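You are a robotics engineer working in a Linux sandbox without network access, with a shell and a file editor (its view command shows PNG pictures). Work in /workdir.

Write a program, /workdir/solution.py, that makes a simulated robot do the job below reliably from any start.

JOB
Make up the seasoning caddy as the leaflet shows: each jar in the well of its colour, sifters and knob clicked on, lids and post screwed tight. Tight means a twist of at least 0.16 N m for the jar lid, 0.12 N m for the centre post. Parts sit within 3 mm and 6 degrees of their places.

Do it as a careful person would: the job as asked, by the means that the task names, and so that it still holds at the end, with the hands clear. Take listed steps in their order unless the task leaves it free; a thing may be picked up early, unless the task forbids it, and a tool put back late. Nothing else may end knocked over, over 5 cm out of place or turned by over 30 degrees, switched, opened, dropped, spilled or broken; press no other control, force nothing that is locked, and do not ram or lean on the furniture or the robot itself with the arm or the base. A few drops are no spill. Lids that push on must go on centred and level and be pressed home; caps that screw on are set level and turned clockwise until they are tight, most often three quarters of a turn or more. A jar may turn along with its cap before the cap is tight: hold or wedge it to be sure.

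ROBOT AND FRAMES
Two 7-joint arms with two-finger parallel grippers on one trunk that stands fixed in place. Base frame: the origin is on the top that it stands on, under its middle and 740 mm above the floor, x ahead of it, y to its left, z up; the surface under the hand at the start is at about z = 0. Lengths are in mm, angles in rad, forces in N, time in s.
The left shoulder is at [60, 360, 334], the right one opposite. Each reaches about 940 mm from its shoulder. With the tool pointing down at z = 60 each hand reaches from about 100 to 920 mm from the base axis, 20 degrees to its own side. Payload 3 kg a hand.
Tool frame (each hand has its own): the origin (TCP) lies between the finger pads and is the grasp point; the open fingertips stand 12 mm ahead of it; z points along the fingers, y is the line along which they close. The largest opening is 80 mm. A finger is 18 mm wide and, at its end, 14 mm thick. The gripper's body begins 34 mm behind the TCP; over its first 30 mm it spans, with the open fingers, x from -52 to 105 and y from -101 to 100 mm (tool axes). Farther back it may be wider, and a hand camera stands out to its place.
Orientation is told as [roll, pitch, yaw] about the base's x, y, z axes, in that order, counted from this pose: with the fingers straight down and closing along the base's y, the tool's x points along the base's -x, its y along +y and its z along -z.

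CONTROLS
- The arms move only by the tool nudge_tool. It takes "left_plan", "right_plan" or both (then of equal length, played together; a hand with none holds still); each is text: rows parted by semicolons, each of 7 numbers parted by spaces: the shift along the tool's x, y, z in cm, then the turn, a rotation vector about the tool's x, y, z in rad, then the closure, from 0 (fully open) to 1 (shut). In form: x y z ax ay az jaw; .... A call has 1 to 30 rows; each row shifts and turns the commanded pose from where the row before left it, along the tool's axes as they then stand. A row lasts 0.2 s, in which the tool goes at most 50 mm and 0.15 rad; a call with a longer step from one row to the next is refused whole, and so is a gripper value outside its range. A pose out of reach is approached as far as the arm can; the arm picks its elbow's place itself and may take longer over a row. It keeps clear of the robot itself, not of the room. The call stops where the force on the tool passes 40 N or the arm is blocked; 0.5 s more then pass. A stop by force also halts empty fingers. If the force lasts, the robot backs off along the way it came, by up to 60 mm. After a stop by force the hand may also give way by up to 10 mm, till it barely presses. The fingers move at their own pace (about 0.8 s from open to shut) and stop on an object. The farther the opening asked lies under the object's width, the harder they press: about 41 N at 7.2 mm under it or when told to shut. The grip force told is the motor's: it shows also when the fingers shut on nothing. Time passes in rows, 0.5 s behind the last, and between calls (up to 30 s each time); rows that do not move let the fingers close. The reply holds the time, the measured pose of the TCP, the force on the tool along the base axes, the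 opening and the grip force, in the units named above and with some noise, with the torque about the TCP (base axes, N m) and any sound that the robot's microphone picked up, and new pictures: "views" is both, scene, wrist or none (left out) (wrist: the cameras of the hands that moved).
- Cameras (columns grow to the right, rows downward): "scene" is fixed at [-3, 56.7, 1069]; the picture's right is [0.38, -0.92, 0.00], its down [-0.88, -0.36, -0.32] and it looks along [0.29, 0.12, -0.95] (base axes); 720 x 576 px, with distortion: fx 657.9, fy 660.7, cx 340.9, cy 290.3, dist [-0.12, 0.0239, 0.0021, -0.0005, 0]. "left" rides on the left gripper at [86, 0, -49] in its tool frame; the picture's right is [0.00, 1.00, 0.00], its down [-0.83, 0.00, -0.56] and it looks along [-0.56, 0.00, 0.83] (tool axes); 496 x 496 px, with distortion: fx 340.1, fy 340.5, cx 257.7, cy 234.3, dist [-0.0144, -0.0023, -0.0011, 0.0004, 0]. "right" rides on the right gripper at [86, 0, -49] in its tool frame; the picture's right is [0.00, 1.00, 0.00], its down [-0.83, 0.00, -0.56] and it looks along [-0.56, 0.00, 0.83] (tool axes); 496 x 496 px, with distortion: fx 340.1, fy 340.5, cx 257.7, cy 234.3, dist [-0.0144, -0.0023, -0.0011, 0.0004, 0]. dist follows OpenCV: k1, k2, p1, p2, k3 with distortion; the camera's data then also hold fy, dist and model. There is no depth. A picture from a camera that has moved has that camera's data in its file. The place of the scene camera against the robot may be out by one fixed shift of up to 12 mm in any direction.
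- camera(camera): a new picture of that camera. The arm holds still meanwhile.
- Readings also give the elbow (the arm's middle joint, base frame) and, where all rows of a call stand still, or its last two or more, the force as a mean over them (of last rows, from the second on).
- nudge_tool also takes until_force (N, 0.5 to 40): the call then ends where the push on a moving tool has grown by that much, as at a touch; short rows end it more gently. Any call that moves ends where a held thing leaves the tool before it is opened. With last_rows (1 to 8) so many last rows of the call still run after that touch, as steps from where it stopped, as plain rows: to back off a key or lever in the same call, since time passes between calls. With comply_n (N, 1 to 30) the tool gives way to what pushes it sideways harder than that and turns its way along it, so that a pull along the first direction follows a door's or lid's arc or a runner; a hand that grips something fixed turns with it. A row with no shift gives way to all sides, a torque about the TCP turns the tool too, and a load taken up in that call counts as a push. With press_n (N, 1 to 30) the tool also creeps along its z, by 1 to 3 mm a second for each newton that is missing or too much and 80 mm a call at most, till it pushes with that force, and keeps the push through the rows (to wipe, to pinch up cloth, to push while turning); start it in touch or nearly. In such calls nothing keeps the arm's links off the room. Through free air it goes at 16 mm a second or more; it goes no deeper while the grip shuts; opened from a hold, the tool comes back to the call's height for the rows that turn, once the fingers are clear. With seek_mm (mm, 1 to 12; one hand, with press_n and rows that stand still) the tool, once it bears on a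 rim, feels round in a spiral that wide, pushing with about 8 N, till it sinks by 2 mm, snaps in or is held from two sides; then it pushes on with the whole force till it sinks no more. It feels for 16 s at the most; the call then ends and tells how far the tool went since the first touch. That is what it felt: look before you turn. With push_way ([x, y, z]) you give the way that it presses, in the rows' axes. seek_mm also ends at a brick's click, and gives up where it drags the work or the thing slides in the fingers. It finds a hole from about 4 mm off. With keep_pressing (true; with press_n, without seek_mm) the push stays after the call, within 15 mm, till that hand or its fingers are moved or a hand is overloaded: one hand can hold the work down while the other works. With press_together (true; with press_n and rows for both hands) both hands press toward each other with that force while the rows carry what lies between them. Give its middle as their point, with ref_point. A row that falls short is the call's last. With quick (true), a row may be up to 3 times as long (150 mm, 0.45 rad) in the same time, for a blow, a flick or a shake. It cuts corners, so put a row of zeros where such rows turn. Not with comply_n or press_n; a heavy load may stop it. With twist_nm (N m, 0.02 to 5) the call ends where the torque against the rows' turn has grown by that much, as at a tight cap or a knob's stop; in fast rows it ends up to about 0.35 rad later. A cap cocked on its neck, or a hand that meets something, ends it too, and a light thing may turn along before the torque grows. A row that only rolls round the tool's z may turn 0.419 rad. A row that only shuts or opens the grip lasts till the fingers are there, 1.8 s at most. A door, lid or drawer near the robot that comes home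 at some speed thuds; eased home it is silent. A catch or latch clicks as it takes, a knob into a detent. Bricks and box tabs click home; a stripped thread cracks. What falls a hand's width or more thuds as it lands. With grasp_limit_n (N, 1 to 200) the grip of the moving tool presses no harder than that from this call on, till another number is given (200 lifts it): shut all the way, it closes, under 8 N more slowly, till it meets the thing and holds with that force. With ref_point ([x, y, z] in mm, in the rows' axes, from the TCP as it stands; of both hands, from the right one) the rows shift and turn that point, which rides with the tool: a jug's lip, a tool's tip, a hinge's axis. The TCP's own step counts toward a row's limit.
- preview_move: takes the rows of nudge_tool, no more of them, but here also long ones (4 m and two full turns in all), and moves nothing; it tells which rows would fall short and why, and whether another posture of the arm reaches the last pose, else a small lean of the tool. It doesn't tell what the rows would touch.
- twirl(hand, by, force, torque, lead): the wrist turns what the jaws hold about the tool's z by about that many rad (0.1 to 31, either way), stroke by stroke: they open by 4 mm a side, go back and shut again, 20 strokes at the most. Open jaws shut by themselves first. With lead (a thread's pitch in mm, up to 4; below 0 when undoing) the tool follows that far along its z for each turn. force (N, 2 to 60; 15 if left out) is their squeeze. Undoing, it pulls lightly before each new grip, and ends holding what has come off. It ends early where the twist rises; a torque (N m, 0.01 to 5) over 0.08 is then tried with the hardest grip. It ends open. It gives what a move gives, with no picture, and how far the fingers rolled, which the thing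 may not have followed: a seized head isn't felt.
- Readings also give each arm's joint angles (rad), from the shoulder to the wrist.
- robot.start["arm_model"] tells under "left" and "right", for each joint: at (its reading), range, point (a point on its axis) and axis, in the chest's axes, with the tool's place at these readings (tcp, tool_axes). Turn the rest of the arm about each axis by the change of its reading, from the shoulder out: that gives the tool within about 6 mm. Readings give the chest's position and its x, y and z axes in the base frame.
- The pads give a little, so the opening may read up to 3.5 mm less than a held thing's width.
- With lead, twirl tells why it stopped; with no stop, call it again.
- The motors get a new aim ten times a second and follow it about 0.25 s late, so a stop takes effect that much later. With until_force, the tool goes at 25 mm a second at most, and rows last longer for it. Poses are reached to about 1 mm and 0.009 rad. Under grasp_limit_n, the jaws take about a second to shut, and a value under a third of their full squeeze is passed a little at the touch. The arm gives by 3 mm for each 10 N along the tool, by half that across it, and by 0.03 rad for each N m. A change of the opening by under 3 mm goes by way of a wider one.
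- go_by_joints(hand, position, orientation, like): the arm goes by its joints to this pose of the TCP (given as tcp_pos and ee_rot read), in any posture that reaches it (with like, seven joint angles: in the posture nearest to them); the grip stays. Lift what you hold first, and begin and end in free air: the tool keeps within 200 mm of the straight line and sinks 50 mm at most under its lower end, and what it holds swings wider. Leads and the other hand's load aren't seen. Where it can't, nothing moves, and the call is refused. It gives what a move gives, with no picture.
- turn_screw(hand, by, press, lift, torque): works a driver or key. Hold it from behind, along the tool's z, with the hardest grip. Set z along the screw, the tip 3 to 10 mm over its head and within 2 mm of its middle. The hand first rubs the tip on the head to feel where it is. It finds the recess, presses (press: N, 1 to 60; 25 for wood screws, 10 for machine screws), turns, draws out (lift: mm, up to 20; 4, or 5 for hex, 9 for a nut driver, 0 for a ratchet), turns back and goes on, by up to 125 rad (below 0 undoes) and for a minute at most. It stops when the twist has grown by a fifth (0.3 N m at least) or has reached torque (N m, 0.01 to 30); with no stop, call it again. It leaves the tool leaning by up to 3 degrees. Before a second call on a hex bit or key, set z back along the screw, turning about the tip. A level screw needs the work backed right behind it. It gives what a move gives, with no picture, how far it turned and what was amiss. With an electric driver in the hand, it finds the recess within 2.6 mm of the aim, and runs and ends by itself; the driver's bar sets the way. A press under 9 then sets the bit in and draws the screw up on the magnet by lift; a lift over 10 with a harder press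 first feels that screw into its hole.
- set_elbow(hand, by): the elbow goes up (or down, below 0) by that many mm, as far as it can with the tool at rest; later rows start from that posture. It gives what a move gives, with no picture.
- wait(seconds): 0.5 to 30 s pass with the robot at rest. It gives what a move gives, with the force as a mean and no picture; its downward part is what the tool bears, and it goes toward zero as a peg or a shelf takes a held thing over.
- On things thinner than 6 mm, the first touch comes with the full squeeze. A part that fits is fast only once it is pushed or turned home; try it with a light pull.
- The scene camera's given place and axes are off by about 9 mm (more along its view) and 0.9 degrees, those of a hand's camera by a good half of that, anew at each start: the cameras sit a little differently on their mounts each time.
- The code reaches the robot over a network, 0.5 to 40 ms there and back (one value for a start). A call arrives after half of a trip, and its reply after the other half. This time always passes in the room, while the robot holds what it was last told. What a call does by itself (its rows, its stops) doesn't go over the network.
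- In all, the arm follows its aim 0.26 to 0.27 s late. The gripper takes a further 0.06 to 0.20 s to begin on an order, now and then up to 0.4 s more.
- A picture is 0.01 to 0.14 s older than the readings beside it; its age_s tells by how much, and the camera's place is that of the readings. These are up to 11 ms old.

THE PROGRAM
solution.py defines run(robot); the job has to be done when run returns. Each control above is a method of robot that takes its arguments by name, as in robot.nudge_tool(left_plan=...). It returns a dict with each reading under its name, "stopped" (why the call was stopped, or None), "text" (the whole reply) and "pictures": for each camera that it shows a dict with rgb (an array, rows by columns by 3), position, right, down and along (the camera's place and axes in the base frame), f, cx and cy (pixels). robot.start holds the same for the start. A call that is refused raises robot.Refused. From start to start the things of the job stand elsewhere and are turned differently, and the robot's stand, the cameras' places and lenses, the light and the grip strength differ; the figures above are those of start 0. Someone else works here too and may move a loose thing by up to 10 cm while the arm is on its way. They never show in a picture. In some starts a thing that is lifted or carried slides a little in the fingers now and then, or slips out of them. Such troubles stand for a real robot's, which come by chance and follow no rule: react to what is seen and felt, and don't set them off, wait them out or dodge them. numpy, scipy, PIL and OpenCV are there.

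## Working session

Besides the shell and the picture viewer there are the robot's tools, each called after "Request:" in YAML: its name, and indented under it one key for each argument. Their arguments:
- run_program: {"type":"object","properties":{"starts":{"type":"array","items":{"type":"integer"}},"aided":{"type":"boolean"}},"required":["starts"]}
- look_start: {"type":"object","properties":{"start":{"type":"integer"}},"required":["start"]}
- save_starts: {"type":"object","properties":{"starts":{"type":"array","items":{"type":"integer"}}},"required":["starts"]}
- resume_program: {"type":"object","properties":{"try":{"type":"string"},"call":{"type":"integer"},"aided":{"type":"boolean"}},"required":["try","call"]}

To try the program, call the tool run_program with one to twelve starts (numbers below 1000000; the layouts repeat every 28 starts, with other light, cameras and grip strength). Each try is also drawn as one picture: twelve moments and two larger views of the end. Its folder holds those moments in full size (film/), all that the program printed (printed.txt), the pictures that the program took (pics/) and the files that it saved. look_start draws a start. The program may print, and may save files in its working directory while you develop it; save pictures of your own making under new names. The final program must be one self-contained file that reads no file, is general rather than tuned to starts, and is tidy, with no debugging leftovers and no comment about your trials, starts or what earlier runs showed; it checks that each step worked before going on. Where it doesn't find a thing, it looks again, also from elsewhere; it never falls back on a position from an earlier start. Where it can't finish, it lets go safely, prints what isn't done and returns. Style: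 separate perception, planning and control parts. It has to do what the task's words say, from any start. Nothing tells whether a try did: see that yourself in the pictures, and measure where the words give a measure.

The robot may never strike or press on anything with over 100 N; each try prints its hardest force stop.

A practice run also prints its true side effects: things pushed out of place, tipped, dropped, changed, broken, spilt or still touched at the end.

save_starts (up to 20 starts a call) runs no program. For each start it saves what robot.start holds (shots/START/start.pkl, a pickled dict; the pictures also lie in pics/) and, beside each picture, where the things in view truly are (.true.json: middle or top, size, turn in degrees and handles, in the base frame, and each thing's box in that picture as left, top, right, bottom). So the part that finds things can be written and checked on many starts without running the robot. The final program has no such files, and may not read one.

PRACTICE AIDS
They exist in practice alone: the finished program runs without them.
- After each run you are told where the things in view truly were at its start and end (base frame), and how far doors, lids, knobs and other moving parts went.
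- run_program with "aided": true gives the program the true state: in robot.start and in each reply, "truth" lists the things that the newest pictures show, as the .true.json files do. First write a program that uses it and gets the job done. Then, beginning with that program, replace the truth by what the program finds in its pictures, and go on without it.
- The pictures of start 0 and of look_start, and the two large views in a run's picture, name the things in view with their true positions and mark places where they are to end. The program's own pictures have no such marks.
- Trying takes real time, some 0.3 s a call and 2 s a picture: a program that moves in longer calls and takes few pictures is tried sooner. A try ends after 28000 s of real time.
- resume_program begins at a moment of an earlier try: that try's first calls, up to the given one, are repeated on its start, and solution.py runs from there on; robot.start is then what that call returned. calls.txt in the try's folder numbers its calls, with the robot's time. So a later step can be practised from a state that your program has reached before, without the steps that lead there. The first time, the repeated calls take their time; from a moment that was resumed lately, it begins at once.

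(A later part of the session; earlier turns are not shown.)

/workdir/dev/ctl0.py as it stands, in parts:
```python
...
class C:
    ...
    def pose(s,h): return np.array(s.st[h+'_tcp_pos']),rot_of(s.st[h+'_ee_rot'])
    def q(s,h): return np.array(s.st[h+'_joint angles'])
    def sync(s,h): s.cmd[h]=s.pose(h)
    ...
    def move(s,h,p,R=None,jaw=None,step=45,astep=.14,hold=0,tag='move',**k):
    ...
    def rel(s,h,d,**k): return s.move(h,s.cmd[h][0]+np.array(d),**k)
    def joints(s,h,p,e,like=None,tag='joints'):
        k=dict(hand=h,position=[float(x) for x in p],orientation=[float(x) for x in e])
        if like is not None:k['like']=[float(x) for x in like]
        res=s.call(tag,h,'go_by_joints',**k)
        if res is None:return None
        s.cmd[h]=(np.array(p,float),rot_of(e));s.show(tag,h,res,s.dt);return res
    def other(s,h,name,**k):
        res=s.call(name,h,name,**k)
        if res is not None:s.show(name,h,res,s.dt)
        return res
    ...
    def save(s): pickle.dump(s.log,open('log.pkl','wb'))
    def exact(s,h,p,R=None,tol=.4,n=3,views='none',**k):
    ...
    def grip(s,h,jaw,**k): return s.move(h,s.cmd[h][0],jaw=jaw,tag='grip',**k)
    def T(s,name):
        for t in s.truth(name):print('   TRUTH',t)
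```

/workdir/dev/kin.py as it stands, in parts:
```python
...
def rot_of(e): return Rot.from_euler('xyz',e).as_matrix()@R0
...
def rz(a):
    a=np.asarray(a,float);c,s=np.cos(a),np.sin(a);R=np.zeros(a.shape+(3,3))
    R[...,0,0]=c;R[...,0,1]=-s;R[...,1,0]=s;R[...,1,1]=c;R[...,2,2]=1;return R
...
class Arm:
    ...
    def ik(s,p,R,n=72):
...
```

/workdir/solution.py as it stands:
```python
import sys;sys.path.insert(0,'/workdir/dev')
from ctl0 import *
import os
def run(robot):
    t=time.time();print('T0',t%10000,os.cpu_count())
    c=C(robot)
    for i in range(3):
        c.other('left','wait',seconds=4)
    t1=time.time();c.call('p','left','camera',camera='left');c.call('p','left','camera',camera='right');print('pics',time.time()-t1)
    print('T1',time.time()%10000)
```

```bash
cd /workdir; cat runs/007_start19/solution.py; cat dev/t3.py | head -60
```

```text
import sys;sys.path.insert(0,'/workdir/dev')
from ctl0 import *
J=lambda w:1-w/80
def run(robot):
    c=C(robot);h='right'
    c.move('left',[400,480,330],[0,0,0])
    c.move(h,[330,100,260],[0,0,0])
    y=np.radians(-29)
    c.move(h,[256,213,170],[0,0,y],jaw=J(62),hold=2,views='wrist')
    c.exact(h,[256,213,74],views='wrist')
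    c.grip(h,1,views='wrist')
    c.rel(h,[0,0,60],hold=2,views='wrist')
    c.other(h,'wait',seconds=1)
    W=np.array([309.6-72,9.9+.4,0])
    c.move(h,W+[0,0,134],[0,0,-0.005])
    c.exact(h,W+[0,0,100],views='wrist')
    c.rel(h,[0,0,-35],until_force=5,step=5,tag='down',views='wrist')
    c.T('paprika')
    c.grip(h,J(60));c.rel(h,[0,0,90],hold=2,views='both');c.T('paprika')
    # sifter
    c.move(h,[330,-120,170],[0,0,0])
    c.move(h,[345,-225,120],[0,0,.6],jaw=J(64),hold=2,views='wrist')
    c.exact(h,[345,-225,23],views='wrist')
    c.grip(h,1,views='wrist')
    c.rel(h,[0,0,60],hold=2,views='wrist')
    c.move(h,[330,-120,140]);c.move(h,[370,-165,60]);c.rel(h,[0,0,-45],until_force=3,step=5);c.grip(h,J(64));c.rel(h,[0,0,100],hold=2,views='wrist')
    c.move('left',[400,250,300],[0,0,0]);c.move('left',[380,60,200],[0,0,-1])
    c.move(h,[380,-330,200],[0,0,0])
    c.move('left',[330,-140,140],[0,0,-1.2])
    c.move('left',[236,-181,100],[0,0,-1.2],jaw=J(56),hold=2,views='wrist')
    h='left'
    c.exact(h,[236,-181,26])
    c.rel(h,[0,0,-10],until_force=3,step=2,tag='touch');c.rel(h,[0,0,1.5],views='wrist')
    c.grip(h,1,views='wrist')
    c.rel(h,[0,0,110],hold=2,views='wrist')
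    c.exact(h,W+[0,0,135],[0,0,-.8],views='wrist')
    c.exact(h,W+[0,0,116],views='wrist')
    c.rel(h,[0,0,-15],until_force=4,step=2,tag='down',views='wrist')
    c.move(h,c.cmd[h][0],press_n=15,hold=6,tag='press15',views='wrist');c.sync(h)
    c.move(h,c.cmd[h][0],press_n=28,hold=6,tag='press28',views='wrist');c.sync(h)
    c.grip(h,J(56));c.rel(h,[0,0,50],hold=2,views='both');c.T('sifter');c.T('paprika')
    c.move(h,[370,-165,150]);c.exact(h,[370,-165,23],jaw=J(64));c.grip(h,1);c.rel(h,[0,0,120],hold=2,views='wrist')
    c.exact(h,W+[0,0,140],[0,0,-.8],views='wrist')
    c.exact(h,W+[0,0,124],views='wrist')
    c.rel(h,[0,0,-25],until_force=4,step=2,tag='down',views='wrist');c.T('lid')
    c.other(h,'twirl',hand=h,by=10,force=20,torque=.22,lead=3);c.sync(h);c.jaw[h]=1-c.st[h+'_opening']/80
    c.rel(h,[0,0,50],hold=2,views='both');c.T('lid');c.T('paprika');c.T('caddy')
    c.save()
import sys;sys.path.insert(0,'/workdir/dev')
from kin import *
import pickle,cv2
ims=[]
for s,h in [(3,'right'),(8,'right'),(10,'right'),(24,'right'),(20,'right'),(1,'left')]:
    d=pickle.load(open(f'shots/{s}/start.pkl','rb'));pic=d['pictures']['scene'];im=pic['rgb'][:,:,::-1].copy()
    p=np.array(d[h+'_tcp_pos']);R=rot_of(d[h+'_ee_rot'])
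    c,z=project(pic,p+R@[20,0,-50]);w=150*pic['f']/z;k=240/w
    M=np.array([[k,0,240-k*c[0]],[0,k,240-k*c[1]]]);im=cv2.warpAffine(im,M,(480,480),flags=cv2.INTER_CUBIC)
    def L(a,b,col):
        u=(project(pic,p+np.array([a,b])@R.T)[0]-c)*k+240;cv2.line(im,tuple(int(x) for x in u[0]),tuple(int(x) for x in u[1]),col,1)
    for (x0,x1,y,zz,col) in [(-52,105,101,-34,(0,0,255)),(-32,32,101,-34,(0,255,0)),(-9,9,54,12,(255,255,0))]:
        L([x0,-y,zz],[x0,y,zz],col);L([x1,-y,zz],[x1,y,zz],col);L([x0,y,zz],[x1,y,zz],col);L([x0,-y,zz],[x1,-y,zz],col)
    L([86,0,-49],[86,0,-45],(0,255,255))
    ims.append(im)
cv2.imwrite('dev/m.jpg',np.vstack([np.hstack(ims[:3]),np.hstack(ims[3:])]))
```

```bash
cd /workdir; python - <<'E'
import json,glob,pickle
for s in (17,3,19,20):
    d={}
    for f in sorted(glob.glob(f'shots/{s}/pics/*.true.json')):
        for t in json.load(open(f))['things']:
            d[(t['name'],tuple(t['centre']))]=t
    st=pickle.load(open(f'shots/{s}/start.pkl','rb'))
    print(s,st['left_tcp_pos'],st['right_tcp_pos'],st['left_ee_rot'],st['right_ee_rot'])
    print('   ',[(t['name'][:7],[int(v) for v in t['centre']],int(t['yaw']),t['tilt']) for t in d.values()])
for s in range(28):
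    st=pickle.load(open(f'shots/{s}/start.pkl','rb'))
    print(s,st['left_tcp_pos'],st['right_tcp_pos'],st['left_ee_rot'],st['right_ee_rot'],st['pictures']['scene']['position'], st['pictures']['left']['f'])
E
```

```text
17 [437.1, 510.1, 350.1] [694.4, -360.0, 240.7] [0.0, 0.0, 0.0] [0.0, 0.0, 0.0]
    [('caddy b', [313, 208, 20], -90, 0), ('paprika', [529, 495, 48], 99, 0), ('garlic ', [375, 391, 56], 108, 0), ('pepper ', [209, 740, 48], 135, 0), ('sifter', [282, 16, 13], -6, 0), ('jar lid', [377, -188, 19], -72, 0), ('sifter', [416, -35, 13], 154, 0), ('jar lid', [226, -205, 19], -115, 0), ('sifter', [134, 89, 5], 169, 0), ('jar lid', [232, -53, 19], -66, 0), ('sifter', [230, -295, 5], 167, 0), ('jar lid', [76, -87, 11], -51, 0), ('sifter', [517, -47, 5], 170, 0), ('jar lid', [457, -146, 11], -37, 0), ('centre ', [347, 515, 77], -4, 0), ('carryin', [306, 579, 23], 173, 0)]
3 [68.3, 779.8, 271.9] [570.8, 50.3, 285.1] [0.0, 0.0, 0.0] [0.0, 0.0, 0.0]
    [('caddy b', [310, 410, 20], -90, 0), ('paprika', [128, 682, 48], 179, 0), ('turmeri', [416, 828, 56], -161, 0), ('oregano', [475, 763, 22], 97, 90), ('garlic ', [145, 589, 48], 56, 0), ('pepper ', [318, 703, 56], -55, 0), ('sifter', [226, 186, 13], 35, 0), ('jar lid', [286, -98, 11], 58, 0), ('sifter', [105, 237, 5], 60, 0), ('jar lid', [432, 131, 15], -174, 13), ('sifter', [142, 40, 5], 148, 0), ('jar lid', [351, -7, 19], -111, 0), ('sifter', [421, 35, 12], 26, 22), ('jar lid', [121, 124, 11], -25, 0), ('sifter', [246, 75, 13], -66, 0), ('jar lid', [211, -38, 16], 175, 15)]
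19 [435.7, 349.9, 323.5] [597.2, -122.4, 343.4] [0.0, 0.0, 0.0] [0.0, 0.0, 0.0]
    [('caddy b', [310, 10, 20], -90, 0), ('paprika', [256, 213, 56], 61, 0), ('turmeri', [111, 231, 48], -95, 0), ('oregano', [475, 332, 22], -57, 90), ('garlic ', [241, 422, 56], -36, 0), ('sifter', [118, 53, 5], 106, 0), ('jar lid', [345, -225, 19], -88, 0), ('sifter', [50, -211, 5], 174, 0), ('jar lid', [405, -368, 19], -118, 0), ('sifter', [521, -217, 5], -115, 0), ('jar lid', [118, -207, 11], -63, 0), ('sifter', [236, -181, 13], 86, 0), ('jar lid', [422, -222, 18], -176, 19), ('sifter', [414, -500, 5], -98, 0), ('jar lid', [277, -336, 19], 159, 0), ('centre ', [220, 297, 77], -150, 0)]
20 [484.9, 16.2, 290.1] [363.8, -390.7, 337.8] [0.0, 0.0, 0.0] [0.0, 0.0, 0.0]
    [('caddy b', [328, -81, 20], -90, 0), ('paprika', [254, 256, 56], -2, 0), ('turmeri', [414, 199, 56], 95, 0), ('garlic ', [150, -35, 48], 32, 0), ('pepper ', [253, 149, 56], 137, 0), ('sifter', [248, -508, 13], 69, 0), ('jar lid', [149, -127, 11], -140, 0), ('sifter', [564, -333, 5], 82, 0), ('jar lid', [430, -440, 16], 77, 14), ('sifter', [342, -456, 13], -85, 0), ('jar lid', [327, -603, 11], -117, 0), ('sifter', [319, -384, 13], 154, 0), ('jar lid', [210, -339, 19], 171, 0), ('sifter', [237, -257, 13], 15, 0), ('jar lid', [244, -595, 11], -154, 0), ('centre ', [254, 73, 77], -60, 0)]
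0 [467.8, 501.4, 303.8] [548.6, 111.2, 316.0] [0.0, 0.0, 0.0] [0.0, 0.0, 0.0] [  -3.    56.7 1069. ] 340.1
1 [68.4, 779.8, 314.3] [555.9, 80.4, 347.0] [0.0, 0.0, 0.0] [0.0, 0.0, 0.0] [-840.5 -803.8  778.5] 340.1
2 [355.7, 516.9, 298.2] [552.7, 31.9, 257.6] [0.0, 0.0, 0.0] [0.0, 0.0, 0.0] [-96.8  23.1 865.7] 340.1
3 [68.3, 779.8, 271.9] [570.8, 50.3, 285.1] [0.0, 0.0, 0.0] [0.0, 0.0, 0.0] [ 164.7 -547.3  473.5] 340.1
4 [68.6, 779.7, 333.8] [611.6, 85.7, 314.2] [0.0, 0.0, 0.0] [0.0, 0.0, 0.0] [-104.    53.4  873.6] 340.1
5 [192.5, 758.3, 268.8] [485.0, 15.5, 263.1] [0.0, 0.0, 0.0] [0.0, 0.0, 0.0] [-620.4 -628.9  707.7] 340.1
6 [545.1, 3.0, 261.1] [473.9, -398.0, 345.6] [0.0, 0.0, 0.0] [0.0, 0.0, 0.0] [ -65.1  207.5 1160.6] 340.1
7 [68.7, 779.8, 339.1] [563.7, 78.6, 339.0] [0.0, 0.0, 0.0] [0.0, 0.0, 0.0] [-119.1   64.4  872.7] 340.1
8 [481.7, 468.0, 291.3] [633.7, -12.6, 261.4] [0.0, 0.0, 0.0] [0.0, 0.0, 0.0] [ 158.7 -770.6  579.8] 340.1
9 [362.6, 496.0, 277.6] [557.5, 51.0, 296.6] [0.0, 0.0, 0.0] [0.0, 0.0, 0.0] [-96.8  26.5 866.6] 340.1
10 [447.7, 519.8, 312.4] [536.3, 96.7, 281.8] [0.0, 0.0, 0.0] [0.0, 0.0, 0.002] [-673.4 -606.   427.7] 340.1
11 [682.9, 127.8, 324.9] [427.6, -308.5, 268.1] [0.0, 0.0, 0.0] [0.0, 0.0, 0.0] [-93.6 -12.8 866. ] 340.1
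12 [391.9, 512.6, 284.4] [694.4, -360.0, 284.0] [0.0, 0.0, 0.0] [0.0, 0.0, 0.0] [-1382.5 -1161.7   915.5] 340.1
13 [553.0, 112.6, 327.2] [556.7, -238.3, 309.2] [0.0, 0.0, 0.0] [0.0, 0.0, 0.0] [ -28.6   73.  1080.8] 340.1
14 [379.2, 543.0, 314.5] [554.7, 76.8, 349.5] [0.0, 0.0, 0.001] [0.0, 0.0, 0.001] [-206.2  215.4 1453.2] 340.1
15 [192.5, 758.5, 263.4] [557.0, 40.7, 271.4] [0.0, 0.0, 0.0] [0.0, 0.0, 0.0] [-1262.8  -979.2  1070.1] 340.1
16 [68.5, 779.8, 264.6] [650.6, 12.0, 324.2] [0.0, 0.0, 0.0] [0.0, 0.0, 0.0] [-92.7  33.7 871.8] 340.1
17 [437.1, 510.1, 350.1] [694.4, -360.0, 240.7] [0.0, 0.0, 0.0] [0.0, 0.0, 0.0] [ -35.8  -31.3 1187.1] 340.1
18 [192.2, 758.6, 284.2] [581.3, 103.3, 248.0] [0.0, 0.0, 0.0] [0.0, 0.0, 0.0] [-492.9 -696.3  554.8] 340.1
19 [435.7, 349.9, 323.5] [597.2, -122.4, 343.4] [0.0, 0.0, 0.0] [0.0, 0.0, 0.0] [ -69.2  122.8 1158.8] 340.1
20 [484.9, 16.2, 290.1] [363.8, -390.7, 337.8] [0.0, 0.0, 0.0] [0.0, 0.0, 0.0] [    5.4 -1030.4   449.3] 340.1
21 [68.4, 779.8, 282.1] [480.6, 65.7, 258.9] [0.0, 0.0, 0.0] [0.0, 0.0, 0.0] [-95.6  46.3 875.5] 340.1
22 [445.9, 505.2, 355.4] [477.4, 86.9, 255.7] [0.0, 0.0, 0.0] [0.0, 0.0, 0.0] [-99.   46.9 873.2] 340.1
23 [389.2, 485.5, 268.4] [603.1, 53.0, 335.4] [0.0, 0.0, 0.0] [0.0, 0.0, 0.0] [-96.8  26.4 866.5] 340.1
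24 [376.8, 464.2, 248.3] [591.1, 35.7, 353.2] [0.0, 0.0, 0.0] [0.0, 0.0, 0.0] [ 169.7 -762.4  342. ] 340.1
25 [371.0, 560.0, 292.6] [521.3, 81.2, 319.8] [0.0, 0.0, 0.0] [0.0, 0.0, 0.0] [  48.8   91.2 1109.3] 340.1
26 [481.0, 286.4, 269.4] [573.2, -46.3, 298.1] [0.0, 0.0, 0.0] [0.0, 0.0, 0.0] [-90.7  13.7 868.1] 340.1
27 [351.2, 526.3, 352.7] [516.6, 83.1, 285.9] [0.0, 0.0, 0.0] [0.0, 0.0, 0.0] [ -97.3  354.3 1153.7] 340.1
```

```bash
cd /workdir; cat >> dev/ctl0.py <<'E'
def which(robot):
    p=np.r_[robot.start['left_tcp_pos'],robot.start['right_tcp_pos']]
    d=[]
    for s in range(28):
        st=pickle.load(open(f'/workdir/shots/{s}/start.pkl','rb'))
        d.append(np.linalg.norm(np.r_[st['left_tcp_pos'],st['right_tcp_pos']]-p))
    return int(np.argmin(d))
J=lambda w:1-w/80
E
cat > solution.py <<'E'
import sys;sys.path.insert(0,'/workdir/dev')
from ctl0 import *
D=np.radians
def A(c):
    h='left';P=np.array([347,515,0.]);K=np.array([306,579,0.]);W=np.array([313,208,0.])
    c.move(h,[380,560,300],[0,0,0],hold=2,views='wrist')
    c.move(h,P+[0,0,190],[0,0,.8],jaw=J(50),hold=2,views='wrist')
    c.exact(h,P+[0,0,120],views='wrist');c.grip(h,1,views='wrist');c.rel(h,[0,0,80],hold=2,views='wrist')
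    c.move(h,[400,330,220],[0,0,0]);c.move(h,W+[0,0,200],[0,0,-.3],hold=2,views='wrist');c.T('caddy')
    c.exact(h,W+[1.5,0,158],views='wrist')
    c.rel(h,[0,0,-25],until_force=4,step=2,tag='down',views='wrist');c.T('post')
    c.other(h,'twirl',hand=h,by=14,force=20,torque=.17,lead=2);c.sync(h);c.jaw[h]=1-c.st[h+'_opening']/80
    c.rel(h,[0,0,70],hold=2,views='wrist');c.T('post');c.T('caddy')
    c.move(h,[400,330,220],[0,0,0]);c.move(h,K+[0,0,130],[0,0,.7],jaw=J(62),hold=2,views='wrist');c.T('knob')
    c.move(h,K+[0,0,70],[0,0,.7],hold=2,views='wrist')
    c.exact(h,K+[0,0,27],views='wrist');c.grip(h,1,views='wrist');c.rel(h,[0,0,190],hold=2,views='wrist')
    c.move(h,[400,330,220],[0,0,0]);c.exact(h,W+[0,0,215],[0,0,-.3],views='wrist')
    c.exact(h,W+[1.5,0,192],views='wrist')
    c.rel(h,[0,0,-25],until_force=4,step=2,tag='down',views='wrist');c.T('knob')
    c.rel(h,[0,0,-15],until_force=20,step=2,tag='down20',views='wrist');c.T('knob')
    c.rel(h,[0,0,-4],until_force=15,step=2,tag='down15');c.sync(h)
    c.rel(h,[0,0,12],until_force=8,step=1,tag='pull');c.sync(h)
    c.grip(h,J(62));c.rel(h,[0,0,60],hold=2,views='wrist');c.T('knob');c.T('post');c.T('caddy')
def B(c):
    h='left';W=np.array([310,410,0.]);a=D(36)
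    c.move(h,[300,700,300],[0,0,.6]);c.move(h,[400,500,250],[0,0,a],jaw=J(12),hold=2,views='wrist')
    p=W+72*np.array([np.cos(a),np.sin(a),0])
    c.exact(h,p+[0,0,60]);c.exact(h,p+[0,0,27]);c.grip(h,J(16),views='wrist')
    for k in range(1,5):
        b=a-D(12*k);c.move(h,W+[14*k,0,27]+72*np.array([np.cos(b),np.sin(b),0]),[0,0,b],step=4,astep=.05,tag='drag')
    c.grip(h,J(10));c.rel(h,[0,0,150],hold=2,views='wrist');c.T('caddy')
    # joints timing
    arm=Arm(h)
    for p,e in [([330,700,330],[0,0,.9]),([420,150,330],[0,0,-.5]),([330,200,330],[0,.4,-.5]),([300,380,330],[0,0,2.]),([300,380,330],[0,0,-1.]),([250,400,200],[0,.5,.2]),([400,500,330],[0,0,.2])]:
        Q=arm.ik(np.array(p,float),rot_of(e),360);q=Q[np.argmin(abs(Q[:,2])+(abs(Q[:,0])>2)*3+(abs(Q[:,4])>1.5)*3)]
        print('from',c.q(h),'like',q,'maxd',abs(q-c.q(h)).max());c.joints(h,p,e,like=q)
def Cc(c):
    h='right';c.move('left',[400,480,330],[0,0,0])
    c.move(h,[420,150,330],[0,0,0]);c.move(h,[440,290,260],[0,0,.6],hold=2,views='wrist');c.T('oregano')
    c.move(h,[420,0,330],[0,0,0]);c.move(h,[380,-330,260],[0,0,0]);h='left'
    # tilted jar, sifter and lid
    y=D(61-90);t=.5
    c.move(h,[330,250,260],[0,t,y],jaw=J(64))
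    z=rot_of([0,t,y])[:,2];P=np.array([256,213,74.]);W=np.array([309.6-72,10.3,0])
    c.move(h,P+[0,0,90],hold=2,views='wrist');c.exact(h,P,views='wrist');c.grip(h,1,views='wrist');c.rel(h,[0,0,70],hold=2,views='wrist')
    e=[0,t,-np.pi/2]
    c.move(h,W+[0,0,140],e);c.exact(h,W+[1.5,1.0,100],views='wrist')
    c.rel(h,[0,0,-35],until_force=5,step=5,tag='down',views='wrist');c.T('paprika')
    if c.pose(h)[0][2]>80:
        c.move(h,c.cmd[h][0],press_n=8,seek_mm=4,push_way=[float(v) for v in c.cmd[h][1].T@[0,0,-1]],hold=3,tag='seek');c.sync(h)
    c.grip(h,J(60));c.rel(h,[0,0,90],hold=2,views='wrist');c.T('paprika')
    e=[0,t,-1.2];S=np.array([236,-181,0.]);off=rz(-1.2)@[2.,0,0]
    c.move(h,S+[0,0,140],e,jaw=J(56));c.exact(h,S+off+[0,0,30],views='wrist')
    c.rel(h,[0,0,-12],until_force=3,step=2,tag='touch');c.rel(h,[0,0,1.2],views='wrist')
    c.grip(h,1,views='wrist');c.rel(h,[0,0,110],hold=2,views='wrist')
    c.move(h,W+off+[0,0,135]);c.exact(h,W+off+[1.5,0,122],views='wrist')
    c.rel(h,[0,0,-15],until_force=4,step=2,tag='down',views='wrist');c.T('sifter')
    c.rel(h,[0,0,-8],until_force=12,step=2,tag='down12',views='wrist')
    c.grip(h,J(56));c.rel(h,[0,0,50],hold=2,views='wrist');c.T('sifter')
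    S=np.array([345,-225,0.]);e=[0,t,-.7]
    c.move(h,S+[0,0,140],e,jaw=J(64));c.exact(h,S+[0,0,25],views='wrist');c.grip(h,1,views='wrist');c.rel(h,[0,0,120],hold=2,views='wrist')
    c.move(h,W+[0,0,145]);c.exact(h,W+[1.5,0,128],[0,t,-.5],views='wrist')
    c.rel(h,[0,0,-25],until_force=4,step=2,tag='down',views='wrist');c.T('lid')
    for k in range(9):
        p=c.pose(h)[0]*[0,0,1]+W
        c.move(h,p-[0,0,.8],[0,t,-1.8],astep=.1,twist_nm=.22,tag='stroke')
        stop=c.st['stopped']
        c.grip(h,J(58))
        if stop:break
        c.move(h,c.cmd[h][0],[0,t,-.5]);c.grip(h,1)
    c.rel(h,[0,0,50],hold=2,views='both');c.T('lid');c.T('paprika');c.T('caddy')
def Dd(c):
    h='right';c.move(h,[330,-230,330],[0,0,0]);h='left'
    c.move(h,[400,300,330],[0,0,0]);c.move(h,[400,380,330],[0,0,0],hold=2,views='wrist')
    c.rel(h,[0,120,0],until_force=4,step=10,tag='wall',views='both');c.rel(h,[0,-60,0])
    c.move(h,[400,300,330],[0,0,0])
    h='right';P=np.array([330,-376,0.])
    c.move(h,[330,-230,330],[0,0,0]);c.move(h,[600,-420,400],[0,0,0],hold=2,views='wrist')
    c.rel(h,[200,0,0],until_force=4,step=10,tag='backwall',views='both');c.rel(h,[-60,0,0])
    c.move(h,[400,-300,400]);c.move('left',[400,200,400]);c.move(h,[350,-300,300])
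    # body touches on the caddy top
    W=np.array([328,-81,0.])
    c.move('left',[400,350,330]);h='right'
    for e,d in [([0,-.9,.8],[35,35,0]),([0,1.2,.8],[-55,-25,0])]:
        c.move(h,W+d+[0,0,230],e);c.move(h,W+d+[0,0,115]);c.rel(h,[0,0,-75],until_force=4,step=5,tag='body',views='both');c.rel(h,[0,0,120]);c.move(h,W+[0,0,260],[0,0,.8])
def run(robot):
    c=C(robot)
    try:{17:A,3:B,19:Cc,20:Dd}[which(robot)](c)
    finally:c.save()
    print('.\n'*40)
E
```

```text
(no output)
```

Request:
run_program:
  starts: [17,3,19,20]
  aided: true

```text
start 17: the program ran to its end; ended at 114 s after 46 calls; force stops 0; side effects: none; picture: runs/009_start17/film.png
truly, at the start (base frame, mm): caddy base middle [313.0, 208.0, 20.0], turned -90.0 degrees; paprika jar middle [529.0, 495.0, 48.0], turned 99.0 degrees; garlic jar middle [375.0, 391.0, 56.0], turned 108.0 degrees; pepper jar middle [209.0, 740.0, 48.0], turned 135.0 degrees; sifter middle [282.0, 16.0, 13.0], turned -6.0 degrees; jar lid middle [377.0, -188.0, 19.0], turned -72.0 degrees; sifter middle [416.0, -35.0, 13.0], turned 154.0 degrees; jar lid middle [226.0, -205.0, 19.0], turned -115.0 degrees; sifter middle [134.0, 89.0, 5.0], turned 169.0 degrees; jar lid middle [232.0, -53.0, 19.0], turned -66.0 degrees; sifter middle [230.0, -295.0, 5.0], turned 167.0 degrees; jar lid middle [76.0, -87.0, 11.0], turned -51.0 degrees; sifter middle [517.0, -47.0, 5.0], turned 170.0 degrees; jar lid middle [457.0, -146.0, 11.0], turned -37.0 degrees; centre post middle [347.0, 515.0, 77.0], turned -4.0 degrees; carrying knob middle [306.0, 579.0, 23.0], turned 173.0 degrees
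truly, at the end (base frame, mm): caddy base middle [313.0, 208.0, 20.0], turned -91.0 degrees; paprika jar middle [529.0, 495.0, 48.0], turned 99.0 degrees; turmeric jar middle [173.0, 631.0, 52.0], turned 53.0 degrees; oregano jar middle [92.0, 472.0, 48.0], turned 9.0 degrees; garlic jar middle [397.0, 308.0, 43.0], turned 53.0 degrees; pepper jar middle [209.0, 740.0, 48.0], turned 135.0 degrees; sifter middle [282.0, 16.0, 13.0], turned -6.0 degrees; jar lid middle [377.0, -188.0, 19.0], turned -72.0 degrees; sifter middle [416.0, -35.0, 13.0], turned 154.0 degrees; jar lid middle [226.0, -205.0, 19.0], turned -115.0 degrees; sifter middle [134.0, 89.0, 5.0], turned 169.0 degrees; jar lid middle [232.0, -53.0, 19.0], turned -66.0 degrees; sifter middle [230.0, -295.0, 5.0], turned 167.0 degrees; jar lid middle [76.0, -87.0, 11.0], turned -51.0 degrees; sifter middle [517.0, -47.0, 5.0], turned 170.0 degrees; jar lid middle [457.0, -146.0, 11.0], turned -37.0 degrees
9] stopped=None
[  corr] t=99.9 real=1.8 left p=[313.5 206.6 194.3] e=[ 0.018 -0.035  1.134] err=[-1.88 -3.8   4.14] [0.007 0.003 0.008] F=[0.8, -0.3, -0.1] T=[0.03, -0.01, 0.0] op=0.0 gf=32.4 q=[ 1.778 -1.719 -1.318  2.866 -1.368  1.82  -3.643] stopped=None
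[  corr] t=100.6 real=0.8 left p=[313.5 206.6 194.3] e=[ 0.018 -0.035  1.134] err=[-2.68 -4.92  5.98] [0.007 0.003 0.008] F=[0.0, 1.0, 0.3] T=[0.02, 0.04, 0.01] op=0.0 gf=32.7 q=[ 1.778 -1.719 -1.318  2.866 -1.368  1.82  -3.643] stopped=None left hand out of reach, approached as far as the arm can: row 1 (row 1: the arm would meet the robot's body; short by 4.0 mm and 0.0 rad)
[  corr] t=101.6 real=0.8 left p=[313.6 206.8 193.2] e=[ 0.018 -0.035  1.134] err=[-0.7  -0.92  0.74] [0. 0. 0.] F=[-0.6, 0.8, 0.4] T=[0.0, 0.01, 0.03] op=0.0 gf=32.5 q=[ 1.777 -1.717 -1.321  2.868 -1.372  1.819 -3.643] stopped=None
[down] t=104.8 real=3.6 left p=[313.6 206.8 193.2] e=[ 0.018 -0.035  1.134] err=[-0.7  -0.92 25.74] [0. 0. 0.] F=[-0.1, 0.7, 0.1] T=[0.01, -0.02, 0.01] op=0.0 gf=32.5 q=[ 1.777 -1.717 -1.321  2.868 -1.372  1.819 -3.643] stopped=None
[down20] t=106.9 real=3.2 left p=[313.6 206.8 193.2] e=[ 0.018 -0.035  1.134] err=[-0.7  -0.92 40.74] [0. 0. 0.] F=[-0.7, -0.6, -0.7] T=[0.0, 0.02, 0.01] op=0.0 gf=32.6 q=[ 1.777 -1.717 -1.321  2.868 -1.372  1.819 -3.643] stopped=None
[down15] t=108.1 real=0.8 left p=[313.6 206.8 193.2] e=[ 0.018 -0.035  1.134] err=[-0.7  -0.92 44.74] [0. 0. 0.] F=[0.1, 0.5, 0.6] T=[0.0, -0.04, -0.02] op=0.0 gf=32.7 q=[ 1.777 -1.717 -1.321  2.868 -1.372  1.819 -3.643] stopped=None
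[pull] t=111.2 real=2.6 left p=[314.1 206.4 206. ] e=[ 0.018 -0.035  1.134] err=[ 0.5 -0.4  0.8] [0. 0. 0.] F=[0.9, 0.2, 0.9] T=[0.01, -0.03, 0.02] op=0.0 gf=32.7 q=[ 1.785 -1.689 -1.272  2.854 -1.319  1.808 -3.643] stopped=None
[grip] t=112.6 real=1.8 left p=[314.1 206.4 205.9] e=[ 0.018 -0.035  1.134] err=[ 0.   0.  -0.1] [0. 0. 0.] F=[0.0, 0.2, 0.0] T=[0.03, 0.0, -0.02] op=62.0 gf=0.0 q=[ 1.785 -1.689 -1.274  2.854 -1.319  1.808 -3.643] stopped=None
[move] t=113.9 real=2.6 left p=[314.3 205.8 266.6] e=[ 0.014 -0.035  1.136] err=[ 0.2 -0.6  0.6] [-0.002 -0.004  0.002] F=[0.5, 0.5, 0.2] T=[-0.01, -0.02, 0.02] op=62.0 gf=0.0 q=[ 1.829 -1.613 -1.068  2.78  -1.114  1.819 -3.641] stopped=None
   TRUTH {'name': 'caddy base', 'centre': [313.0, 208.0, 20.0], 'size': [225.0, 226.0, 40.0], 'yaw': -91.0, 'tilt': 0, 'foot_top_z': [0.0, 40.0]}
.
.
.
.
.
.
.
.
.
.
.
.
.
.
.
.
.
.
.
.
.
.
.
.
.
.
.
.
.
.
.
.
.
.
.
.
.
.
.
.

start 3: the program ran to its end; ended at 47 s after 24 calls; force stops 0; side effects: none; picture: runs/009_start3/film.png
truly, at the start (base frame, mm): caddy base middle [310.0, 410.0, 20.0], turned -90.0 degrees; paprika jar middle [128.0, 682.0, 48.0], turned 179.0 degrees; turmeric jar middle [416.0, 828.0, 56.0], turned -161.0 degrees; oregano jar middle [475.0, 763.0, 22.0], turned 97.0 degrees; garlic jar middle [145.0, 589.0, 48.0], turned 56.0 degrees; pepper jar middle [318.0, 703.0, 56.0], turned -55.0 degrees; sifter middle [226.0, 186.0, 13.0], turned 35.0 degrees; jar lid middle [286.0, -98.0, 11.0], turned 58.0 degrees; sifter middle [105.0, 237.0, 5.0], turned 60.0 degrees; jar lid middle [432.0, 131.0, 15.0], turned -174.0 degrees; sifter middle [142.0, 40.0, 5.0], turned 148.0 degrees; jar lid middle [351.0, -7.0, 19.0], turned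 -111.0 degrees; sifter middle [421.0, 35.0, 12.0], turned 26.0 degrees; jar lid middle [121.0, 124.0, 11.0], turned -25.0 degrees; sifter middle [246.0, 75.0, 13.0], turned -66.0 degrees; jar lid middle [211.0, -38.0, 16.0], turned 175.0 degrees
truly, at the end (base frame, mm): caddy base middle [358.0, 385.0, 20.0], turned -118.0 degrees; paprika jar middle [128.0, 682.0, 48.0], turned 179.0 degrees; turmeric jar middle [416.0, 828.0, 56.0], turned -161.0 degrees; oregano jar middle [475.0, 763.0, 22.0], turned 97.0 degrees; garlic jar middle [145.0, 589.0, 48.0], turned 56.0 degrees; pepper jar middle [318.0, 703.0, 56.0], turned -55.0 degrees; sifter middle [226.0, 186.0, 13.0], turned 35.0 degrees; jar lid middle [286.0, -98.0, 11.0], turned 58.0 degrees; sifter middle [105.0, 237.0, 5.0], turned 60.0 degrees; jar lid middle [432.0, 131.0, 15.0], turned -174.0 degrees; sifter middle [142.0, 40.0, 5.0], turned 148.0 degrees; jar lid middle [351.0, -7.0, 19.0], turned -111.0 degrees; sifter middle [421.0, 35.0, 12.0], turned 26.0 degrees; jar lid middle [121.0, 124.0, 11.0], turned -25.0 degrees; sifter middle [246.0, 75.0, 13.0], turned -66.0 degrees; jar lid middle [211.0, -38.0, 16.0], turned 175.0 degrees
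0.2  0. ] [-0.002 -0.002 -0.001] F=[-1.2, -0.4, 0.0] T=[-0.01, 0.02, -0.01] op=10.2 gf=0.0 q=[-0.869 -0.339 -0.028  2.436 -0.007  1.042  0.007] stopped=None
from [-0.869 -0.339 -0.028  2.436 -0.007  1.042  0.007] like [ 0.551 -0.394 -0.021  2.488 -0.01   1.047  0.036] maxd 1.4198830465954322
[joints] t=33.8 real=4.3 left p=[420.2 149.7 330.4] e=[ 0.002  0.    -0.499] err=[ 0.2 -0.3  0.4] [ 0.002 -0.001  0.001] F=[-1.0, 0.0, 0.3] T=[0.01, 0.0, 0.04] op=10.2 gf=0.2 q=[ 0.553 -0.394 -0.023  2.487 -0.012  1.049  0.04 ] stopped=None
from [ 0.553 -0.394 -0.023  2.487 -0.012  1.049  0.04 ] like [ 0.513 -0.461  0.013  2.498  0.015  1.505  0.02 ] maxd 0.45589965223831097
[joints] t=35.2 real=2.9 left p=[330.5 199.9 330. ] e=[ 0.001  0.398 -0.503] err=[ 0.5 -0.1  0. ] [-0.    -0.002 -0.003] F=[-0.6, -0.9, 0.2] T=[0.01, 0.0, 0.01] op=10.2 gf=0.0 q=[ 0.503 -0.463  0.023  2.498  0.017  1.503  0.014] stopped=None
from [ 0.503 -0.463  0.023  2.498  0.017  1.503  0.014] like [-0.082 -1.078 -0.001  2.909 -0.001  1.311  1.917] maxd 1.9034781615598886
[joints] t=38.4 real=4.1 left p=[300.  380.  329.9] e=[ 0.    -0.002  2.004] err=[ 0.   0.  -0.1] [0.002 0.001 0.004] F=[-1.2, 0.4, 0.1] T=[0.0, 0.02, -0.03] op=10.2 gf=0.0 q=[-0.112 -1.077  0.026  2.909  0.023  1.311  1.899] stopped=None
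from [-0.112 -1.077  0.026  2.909  0.023  1.311  1.899] like [-0.08  -1.078 -0.003  2.909 -0.003  1.311 -1.08 ] maxd 2.9794044011142065
[joints] t=43.2 real=5.8 left p=[299.7 379.9 329.6] e=[-0.004  0.002 -1.002] err=[-0.3 -0.1 -0.4] [-0.     0.004 -0.002] F=[0.4, -1.1, 0.7] T=[0.01, -0.04, -0.02] op=10.2 gf=0.0 q=[-0.089 -1.077  0.005  2.908  0.005  1.312 -1.089] stopped=None
from [-0.089 -1.077  0.005  2.908  0.005  1.312 -1.089] like [-0.191 -0.602 -0.017  2.971 -0.011  1.273  0.004] maxd 1.0929361002785511
[joints] t=45.4 real=3.8 left p=[250.  399.9 199.9] e=[0.    0.498 0.202] err=[ 0.  -0.1 -0.1] [ 0.    -0.002  0.002] F=[0.2, -0.4, 0.5] T=[-0.01, 0.0, 0.04] op=10.2 gf=0.0 q=[-0.19  -0.604 -0.017  2.972 -0.01   1.271  0.005] stopped=None
from [-0.19  -0.604 -0.017  2.972 -0.01   1.271  0.005] like [-0.384 -0.559 -0.006  2.622 -0.004  1.079 -0.187] maxd 0.3500376460110961
[joints] t=46.9 real=2.1 left p=[400.  500.3 330.2] e=[-0.003  0.002  0.197] err=[0.  0.3 0.2] [-0.003  0.001 -0.003] F=[0.3, 0.3, 0.0] T=[-0.01, -0.02, 0.01] op=10.2 gf=0.1 q=[-0.387 -0.557 -0.005  2.62   0.     1.082 -0.195] stopped=None
.
.
.
.
.
.
.
.
.
.
.
.
.
.
.
.
.
.
.
.
.
.
.
.
.
.
.
.
.
.
.
.
.
.
.
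.
.
.
.
.

start 19: the program ran to its end; ended at 145 s after 94 calls; force stops 0; side effects: none; picture: runs/009_start19/film.png
truly, at the start (base frame, mm): caddy base middle [310.0, 10.0, 20.0], turned -90.0 degrees; paprika jar middle [256.0, 213.0, 56.0], turned 61.0 degrees; turmeric jar middle [111.0, 231.0, 48.0], turned -95.0 degrees; oregano jar middle [475.0, 332.0, 22.0], turned -57.0 degrees; garlic jar middle [241.0, 422.0, 56.0], turned -36.0 degrees; sifter middle [118.0, 53.0, 5.0], turned 106.0 degrees; jar lid middle [345.0, -225.0, 19.0], turned -88.0 degrees; sifter middle [50.0, -211.0, 5.0], turned 174.0 degrees; jar lid middle [405.0, -368.0, 19.0], turned -118.0 degrees; sifter middle [521.0, -217.0, 5.0], turned -115.0 degrees; jar lid middle [118.0, -207.0, 11.0], turned -63.0 degrees; sifter middle [236.0, -181.0, 13.0], turned 86.0 degrees; jar lid middle [422.0, -222.0, 18.0], turned -176.0 degrees; sifter middle [414.0, -500.0, 5.0], turned -98.0 degrees; jar lid middle [277.0, -336.0, 19.0], turned 159.0 degrees; centre post middle [220.0, 297.0, 77.0], turned -150.0 degrees
truly, at the end (base frame, mm): caddy base middle [309.0, 13.0, 20.0], turned -91.0 degrees; paprika jar middle [230.0, 21.0, 63.0], turned 0.0 degrees; turmeric jar middle [111.0, 231.0, 48.0], turned -95.0 degrees; sifter middle [118.0, 53.0, 5.0], turned 106.0 degrees; jar lid middle [345.0, -225.0, 19.0], turned -88.0 degrees; sifter middle [50.0, -211.0, 5.0], turned 174.0 degrees; jar lid middle [405.0, -368.0, 19.0], turned -118.0 degrees; sifter middle [521.0, -217.0, 5.0], turned -115.0 degrees; jar lid middle [118.0, -207.0, 11.0], turned -63.0 degrees; sifter middle [235.0, -49.0, 33.0], turned -92.0 degrees; jar lid middle [422.0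, -222.0, 18.0], turned -176.0 degrees; sifter middle [414.0, -500.0, 5.0], turned -98.0 degrees; jar lid middle [277.0, -336.0, 19.0], turned 159.0 degrees; centre post middle [220.0, 297.0, 77.0], turned -150.0 degrees; carrying knob middle [127.0, 133.0, 15.0], turned 4.0 degrees; teal cutting board middle [310.0, -285.0, 4.0], turned -90.0 degrees
[grip] t=134.4 real=1.4 left p=[238.4  10.9 122.4] e=[ 0.004  0.497 -0.496] err=[0.8 0.6 0.6] [ 0.002 -0.004  0.002] F=[1.6, -0.9, 2.4] T=[0.03, 0.01, 0.0] op=0.0 gf=30.9 q=[0.492 0.185 0.51  2.449 0.176 0.977 0.386] stopped=None
[stroke] t=137.7 real=4.1 left p=[237.3   9.4 124.2] e=[ 0.002  0.499 -1.796] err=[-0.3 -0.9  2.6] [-0.001 -0.001  0.003] F=[1.5, -2.9, 8.2] T=[0.0, 0.11, 0.03] op=0.0 gf=31.2 q=[ 0.6    0.187  0.597  2.445 -0.442  1.021 -0.26 ] stopped=None
[grip] t=139.5 real=2.3 left p=[237.2   9.3 124.4] e=[ 0.     0.501 -1.796] err=[-0.4 -1.   2.8] [ 0.001 -0.     0.004] F=[0.3, -0.7, -0.5] T=[-0.01, -0.02, 0.0] op=58.0 gf=0.1 q=[ 0.602  0.187  0.597  2.445 -0.442  1.025 -0.26 ] stopped=None
[move] t=142.0 real=1.6 left p=[237.7  11.  122.2] e=[ 0.009  0.502 -0.492] err=[0.1 0.7 0.6] [ 0.008 -0.002  0.004] F=[0.2, -0.5, -0.5] T=[-0.01, -0.03, -0.01] op=58.0 gf=0.0 q=[0.494 0.188 0.508 2.445 0.175 0.984 0.393] stopped=None
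[grip] t=143.3 real=0.9 left p=[237.7  11.1 122.2] e=[ 0.009  0.502 -0.492] err=[0.1 0.8 0.6] [ 0.008 -0.002  0.004] F=[0.4, -0.3, -0.6] T=[0.02, 0.04, 0.03] op=0.1 gf=27.1 q=[0.496 0.188 0.508 2.445 0.175 0.984 0.391] stopped=None
[move] t=144.7 real=3.0 left p=[236.8   9.  170.3] e=[ 0.009  0.502 -0.492] err=[-0.8 -1.3 -1.3] [ 0.008 -0.002  0.004] F=[0.2, -0.6, -0.6] T=[-0.01, 0.0, 0.01] op=0.1 gf=27.4 q=[0.485 0.066 0.522 2.426 0.225 1.115 0.374] stopped=None
   TRUTH {'name': 'jar lid', 'centre': [345.0, -225.0, 19.0], 'size': [47.0, 47.0, 21.0], 'yaw': -88.0, 'tilt': 0, 'foot_top_z': [8.0, 29.0]}
   TRUTH {'name': 'jar lid', 'centre': [405.0, -368.0, 19.0], 'size': [47.0, 47.0, 21.0], 'yaw': -118.0, 'tilt': 0, 'foot_top_z': [8.0, 29.0]}
   TRUTH {'name': 'jar lid', 'centre': [118.0, -207.0, 11.0], 'size': [47.0, 47.0, 21.0], 'yaw': -63.0, 'tilt': 0, 'foot_top_z': [0.0, 21.0]}
   TRUTH {'name': 'jar lid', 'centre': [422.0, -222.0, 18.0], 'size': [47.0, 47.0, 21.0], 'yaw': -176.0, 'tilt': 19, 'foot_top_z': [0.0, 36.0]}
   TRUTH {'name': 'jar lid', 'centre': [277.0, -336.0, 19.0], 'size': [47.0, 47.0, 21.0], 'yaw': 159.0, 'tilt': 0, 'foot_top_z': [8.0, 29.0]}
   TRUTH {'name': 'paprika jar', 'centre': [230.0, 21.0, 63.0], 'size': [44.0, 44.0, 96.0], 'yaw': 0.0, 'tilt': 16, 'foot_top_z': [9.0, 118.0]}
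   TRUTH {'name': 'caddy base', 'centre': [309.0, 13.0, 20.0], 'size': [225.0, 226.0, 40.0], 'yaw': -91.0, 'tilt': 0, 'foot_top_z': [0.0, 40.0]}
.
.
.
.
.
.
.
.
.
.
.
.
.
.
.
.
.
.
.
.
.
.
.
.
.
.
.
.
.
.
.
.
.
.
.
.
.
.
.
.

start 20: the program ran to its end; ended at 48 s after 24 calls; force stops 0; side effects: none; picture: runs/009_start20/film.png
truly, at the start (base frame, mm): caddy base middle [328.0, -81.0, 20.0], turned -90.0 degrees; paprika jar middle [254.0, 256.0, 56.0], turned -2.0 degrees; turmeric jar middle [414.0, 199.0, 56.0], turned 95.0 degrees; garlic jar middle [150.0, -35.0, 48.0], turned 32.0 degrees; pepper jar middle [253.0, 149.0, 56.0], turned 137.0 degrees; sifter middle [248.0, -508.0, 13.0], turned 69.0 degrees; jar lid middle [149.0, -127.0, 11.0], turned -140.0 degrees; sifter middle [564.0, -333.0, 5.0], turned 82.0 degrees; jar lid middle [430.0, -440.0, 16.0], turned 77.0 degrees; sifter middle [342.0, -456.0, 13.0], turned -85.0 degrees; jar lid middle [327.0, -603.0, 11.0], turned -117.0 degrees; sifter middle [319.0, -384.0, 13.0], turned 154.0 degrees; jar lid middle [210.0, -339.0, 19.0], turned 171.0 degrees; sifter middle [237.0, -257.0, 13.0], turned 15.0 degrees; jar lid middle [244.0, -595.0, 11.0], turned -154.0 degrees; centre post middle [254.0, 73.0, 77.0], turned -60.0 degrees
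truly, at the end (base frame, mm): caddy base middle [328.0, -81.0, 20.0], turned -90.0 degrees; paprika jar middle [254.0, 256.0, 56.0], turned -2.0 degrees; turmeric jar middle [414.0, 199.0, 56.0], turned 95.0 degrees; oregano jar middle [143.0, 102.0, 48.0], turned -152.0 degrees; garlic jar middle [150.0, -35.0, 48.0], turned 32.0 degrees; pepper jar middle [253.0, 149.0, 56.0], turned 137.0 degrees; sifter middle [248.0, -508.0, 13.0], turned 69.0 degrees; jar lid middle [149.0, -127.0, 11.0], turned -140.0 degrees; sifter middle [564.0, -333.0, 5.0], turned 82.0 degrees; jar lid middle [430.0, -440.0, 16.0], turned 77.0 degrees; sifter middle [342.0, -456.0, 13.0], turned -85.0 degrees; jar lid middle [327.0, -603.0, 11.0], turned -117.0 degrees; sifter middle [319.0, -384.0, 13.0], turned 154.0 degrees; jar lid middle [210.0, -339.0, 19.0], turned 171.0 degrees; sifter middle [237.0, -257.0, 13.0], turned 15.0 degrees; jar lid middle [244.0, -595.0, 11.0], turned -154.0 degrees
.206] stopped=None
[body] t=34.5 real=5.8 right p=[361.9 -47.1  99.4] e=[ 0.005 -0.899  0.798] err=[-1.1 -1.1 59.4] [0.001 0.003 0.002] F=[0.0, 0.6, 0.3] T=[-0.02, -0.03, 0.0] op=79.8 gf=0.0 q=[-0.703 -0.899  1.894  2.719  2.857  0.719 -1.967] stopped=None right hand out of reach, approached as far as the arm can: row 5 (row 5: the arm would meet the robot's body; short by 5.0 mm and 0.0 rad)
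[move] t=35.7 real=1.3 right p=[359.4 -44.9 218.9] e=[ 0.007 -0.893  0.799] err=[-2.5  2.2 -0.5] [-0.003  0.005  0.003] F=[-0.5, 0.3, 0.3] T=[-0.02, -0.01, 0.0] op=79.8 gf=0.1 q=[-0.3   -0.735  1.377  2.765  2.445  0.473 -1.806] stopped=None
[move] t=37.9 real=2.6 right p=[327.7 -79.8 260.4] e=[-0.002  0.002  0.794] err=[-0.3  1.2  0.4] [-0.003 -0.    -0.006] F=[-0.3, 0.7, -0.2] T=[0.04, -0.02, 0.03] op=79.8 gf=0.0 q=[-0.192 -0.684  0.991  2.637  0.661  1.037 -0.494] stopped=None
[move] t=40.2 real=2.9 right p=[ 272.7 -104.5  230.3] e=[0.002 1.201 0.801] err=[-0.3  1.5  0.3] [-0.     0.001 -0.001] F=[0.6, 0.6, 0.4] T=[-0.02, 0.01, -0.01] op=79.8 gf=0.0 q=[-1.276 -0.59   2.056  2.08   0.253  2.018 -0.36 ] stopped=None
[move] t=41.5 real=2.7 right p=[ 272.5 -106.   115. ] e=[-0.002  1.203  0.798] err=[-0.5  0.   0. ] [-0.003  0.002 -0.   ] F=[-0.6, 0.1, -0.4] T=[0.02, -0.03, -0.02] op=79.8 gf=0.0 q=[-1.407 -0.829  2.234  2.068  0.403  1.843 -0.426] stopped=None
[body] t=44.7 real=7.3 right p=[ 272.4 -105.9   60.2] e=[-0.002  1.198  0.798] err=[-0.6  0.1 20.2] [ 0.001 -0.002 -0.   ] F=[0.7, -0.3, 0.9] T=[0.0, -0.03, 0.01] op=79.8 gf=0.0 q=[-1.456 -0.949  2.309  2.028  0.478  1.775 -0.449] stopped=stopped in row 14 (right hand): the force on the tool changed by as much as was asked; the commanded pose now lies on the row's line, as far along as the tool got stopped in row 14 (right hand): the force on the tool changed by as much as was asked; the commanded pose now lies on the row's line, as far along as the tool got
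[move] t=45.9 real=1.7 right p=[ 271.4 -102.7  179.7] e=[-0.002  1.196  0.796] err=[-1.   3.2 -0.5] [ 0.001 -0.001 -0.002] F=[0.3, 0.6, -0.1] T=[0.01, -0.03, 0.0] op=79.8 gf=0.1 q=[-1.321 -0.7    2.122  2.086  0.328  1.936 -0.394] stopped=None
[move] t=48.3 real=2.7 right p=[328.8 -81.  259.6] e=[0.    0.005 0.803] err=[ 0.8  0.  -0.4] [-0.004  0.003  0.003] F=[-0.2, 0.1, -0.1] T=[0.0, -0.01, -0.03] op=79.8 gf=0.1 q=[-0.161 -0.651  0.96   2.641  0.621  1.016 -0.478] stopped=None
.
.
.
.
.
.
.
.
.
.
.
.
.
.
.
.
.
.
.
.
.
.
.
.
.
.
.
.
.
.
.
.
.
.
.
.
.
.
.
.
```

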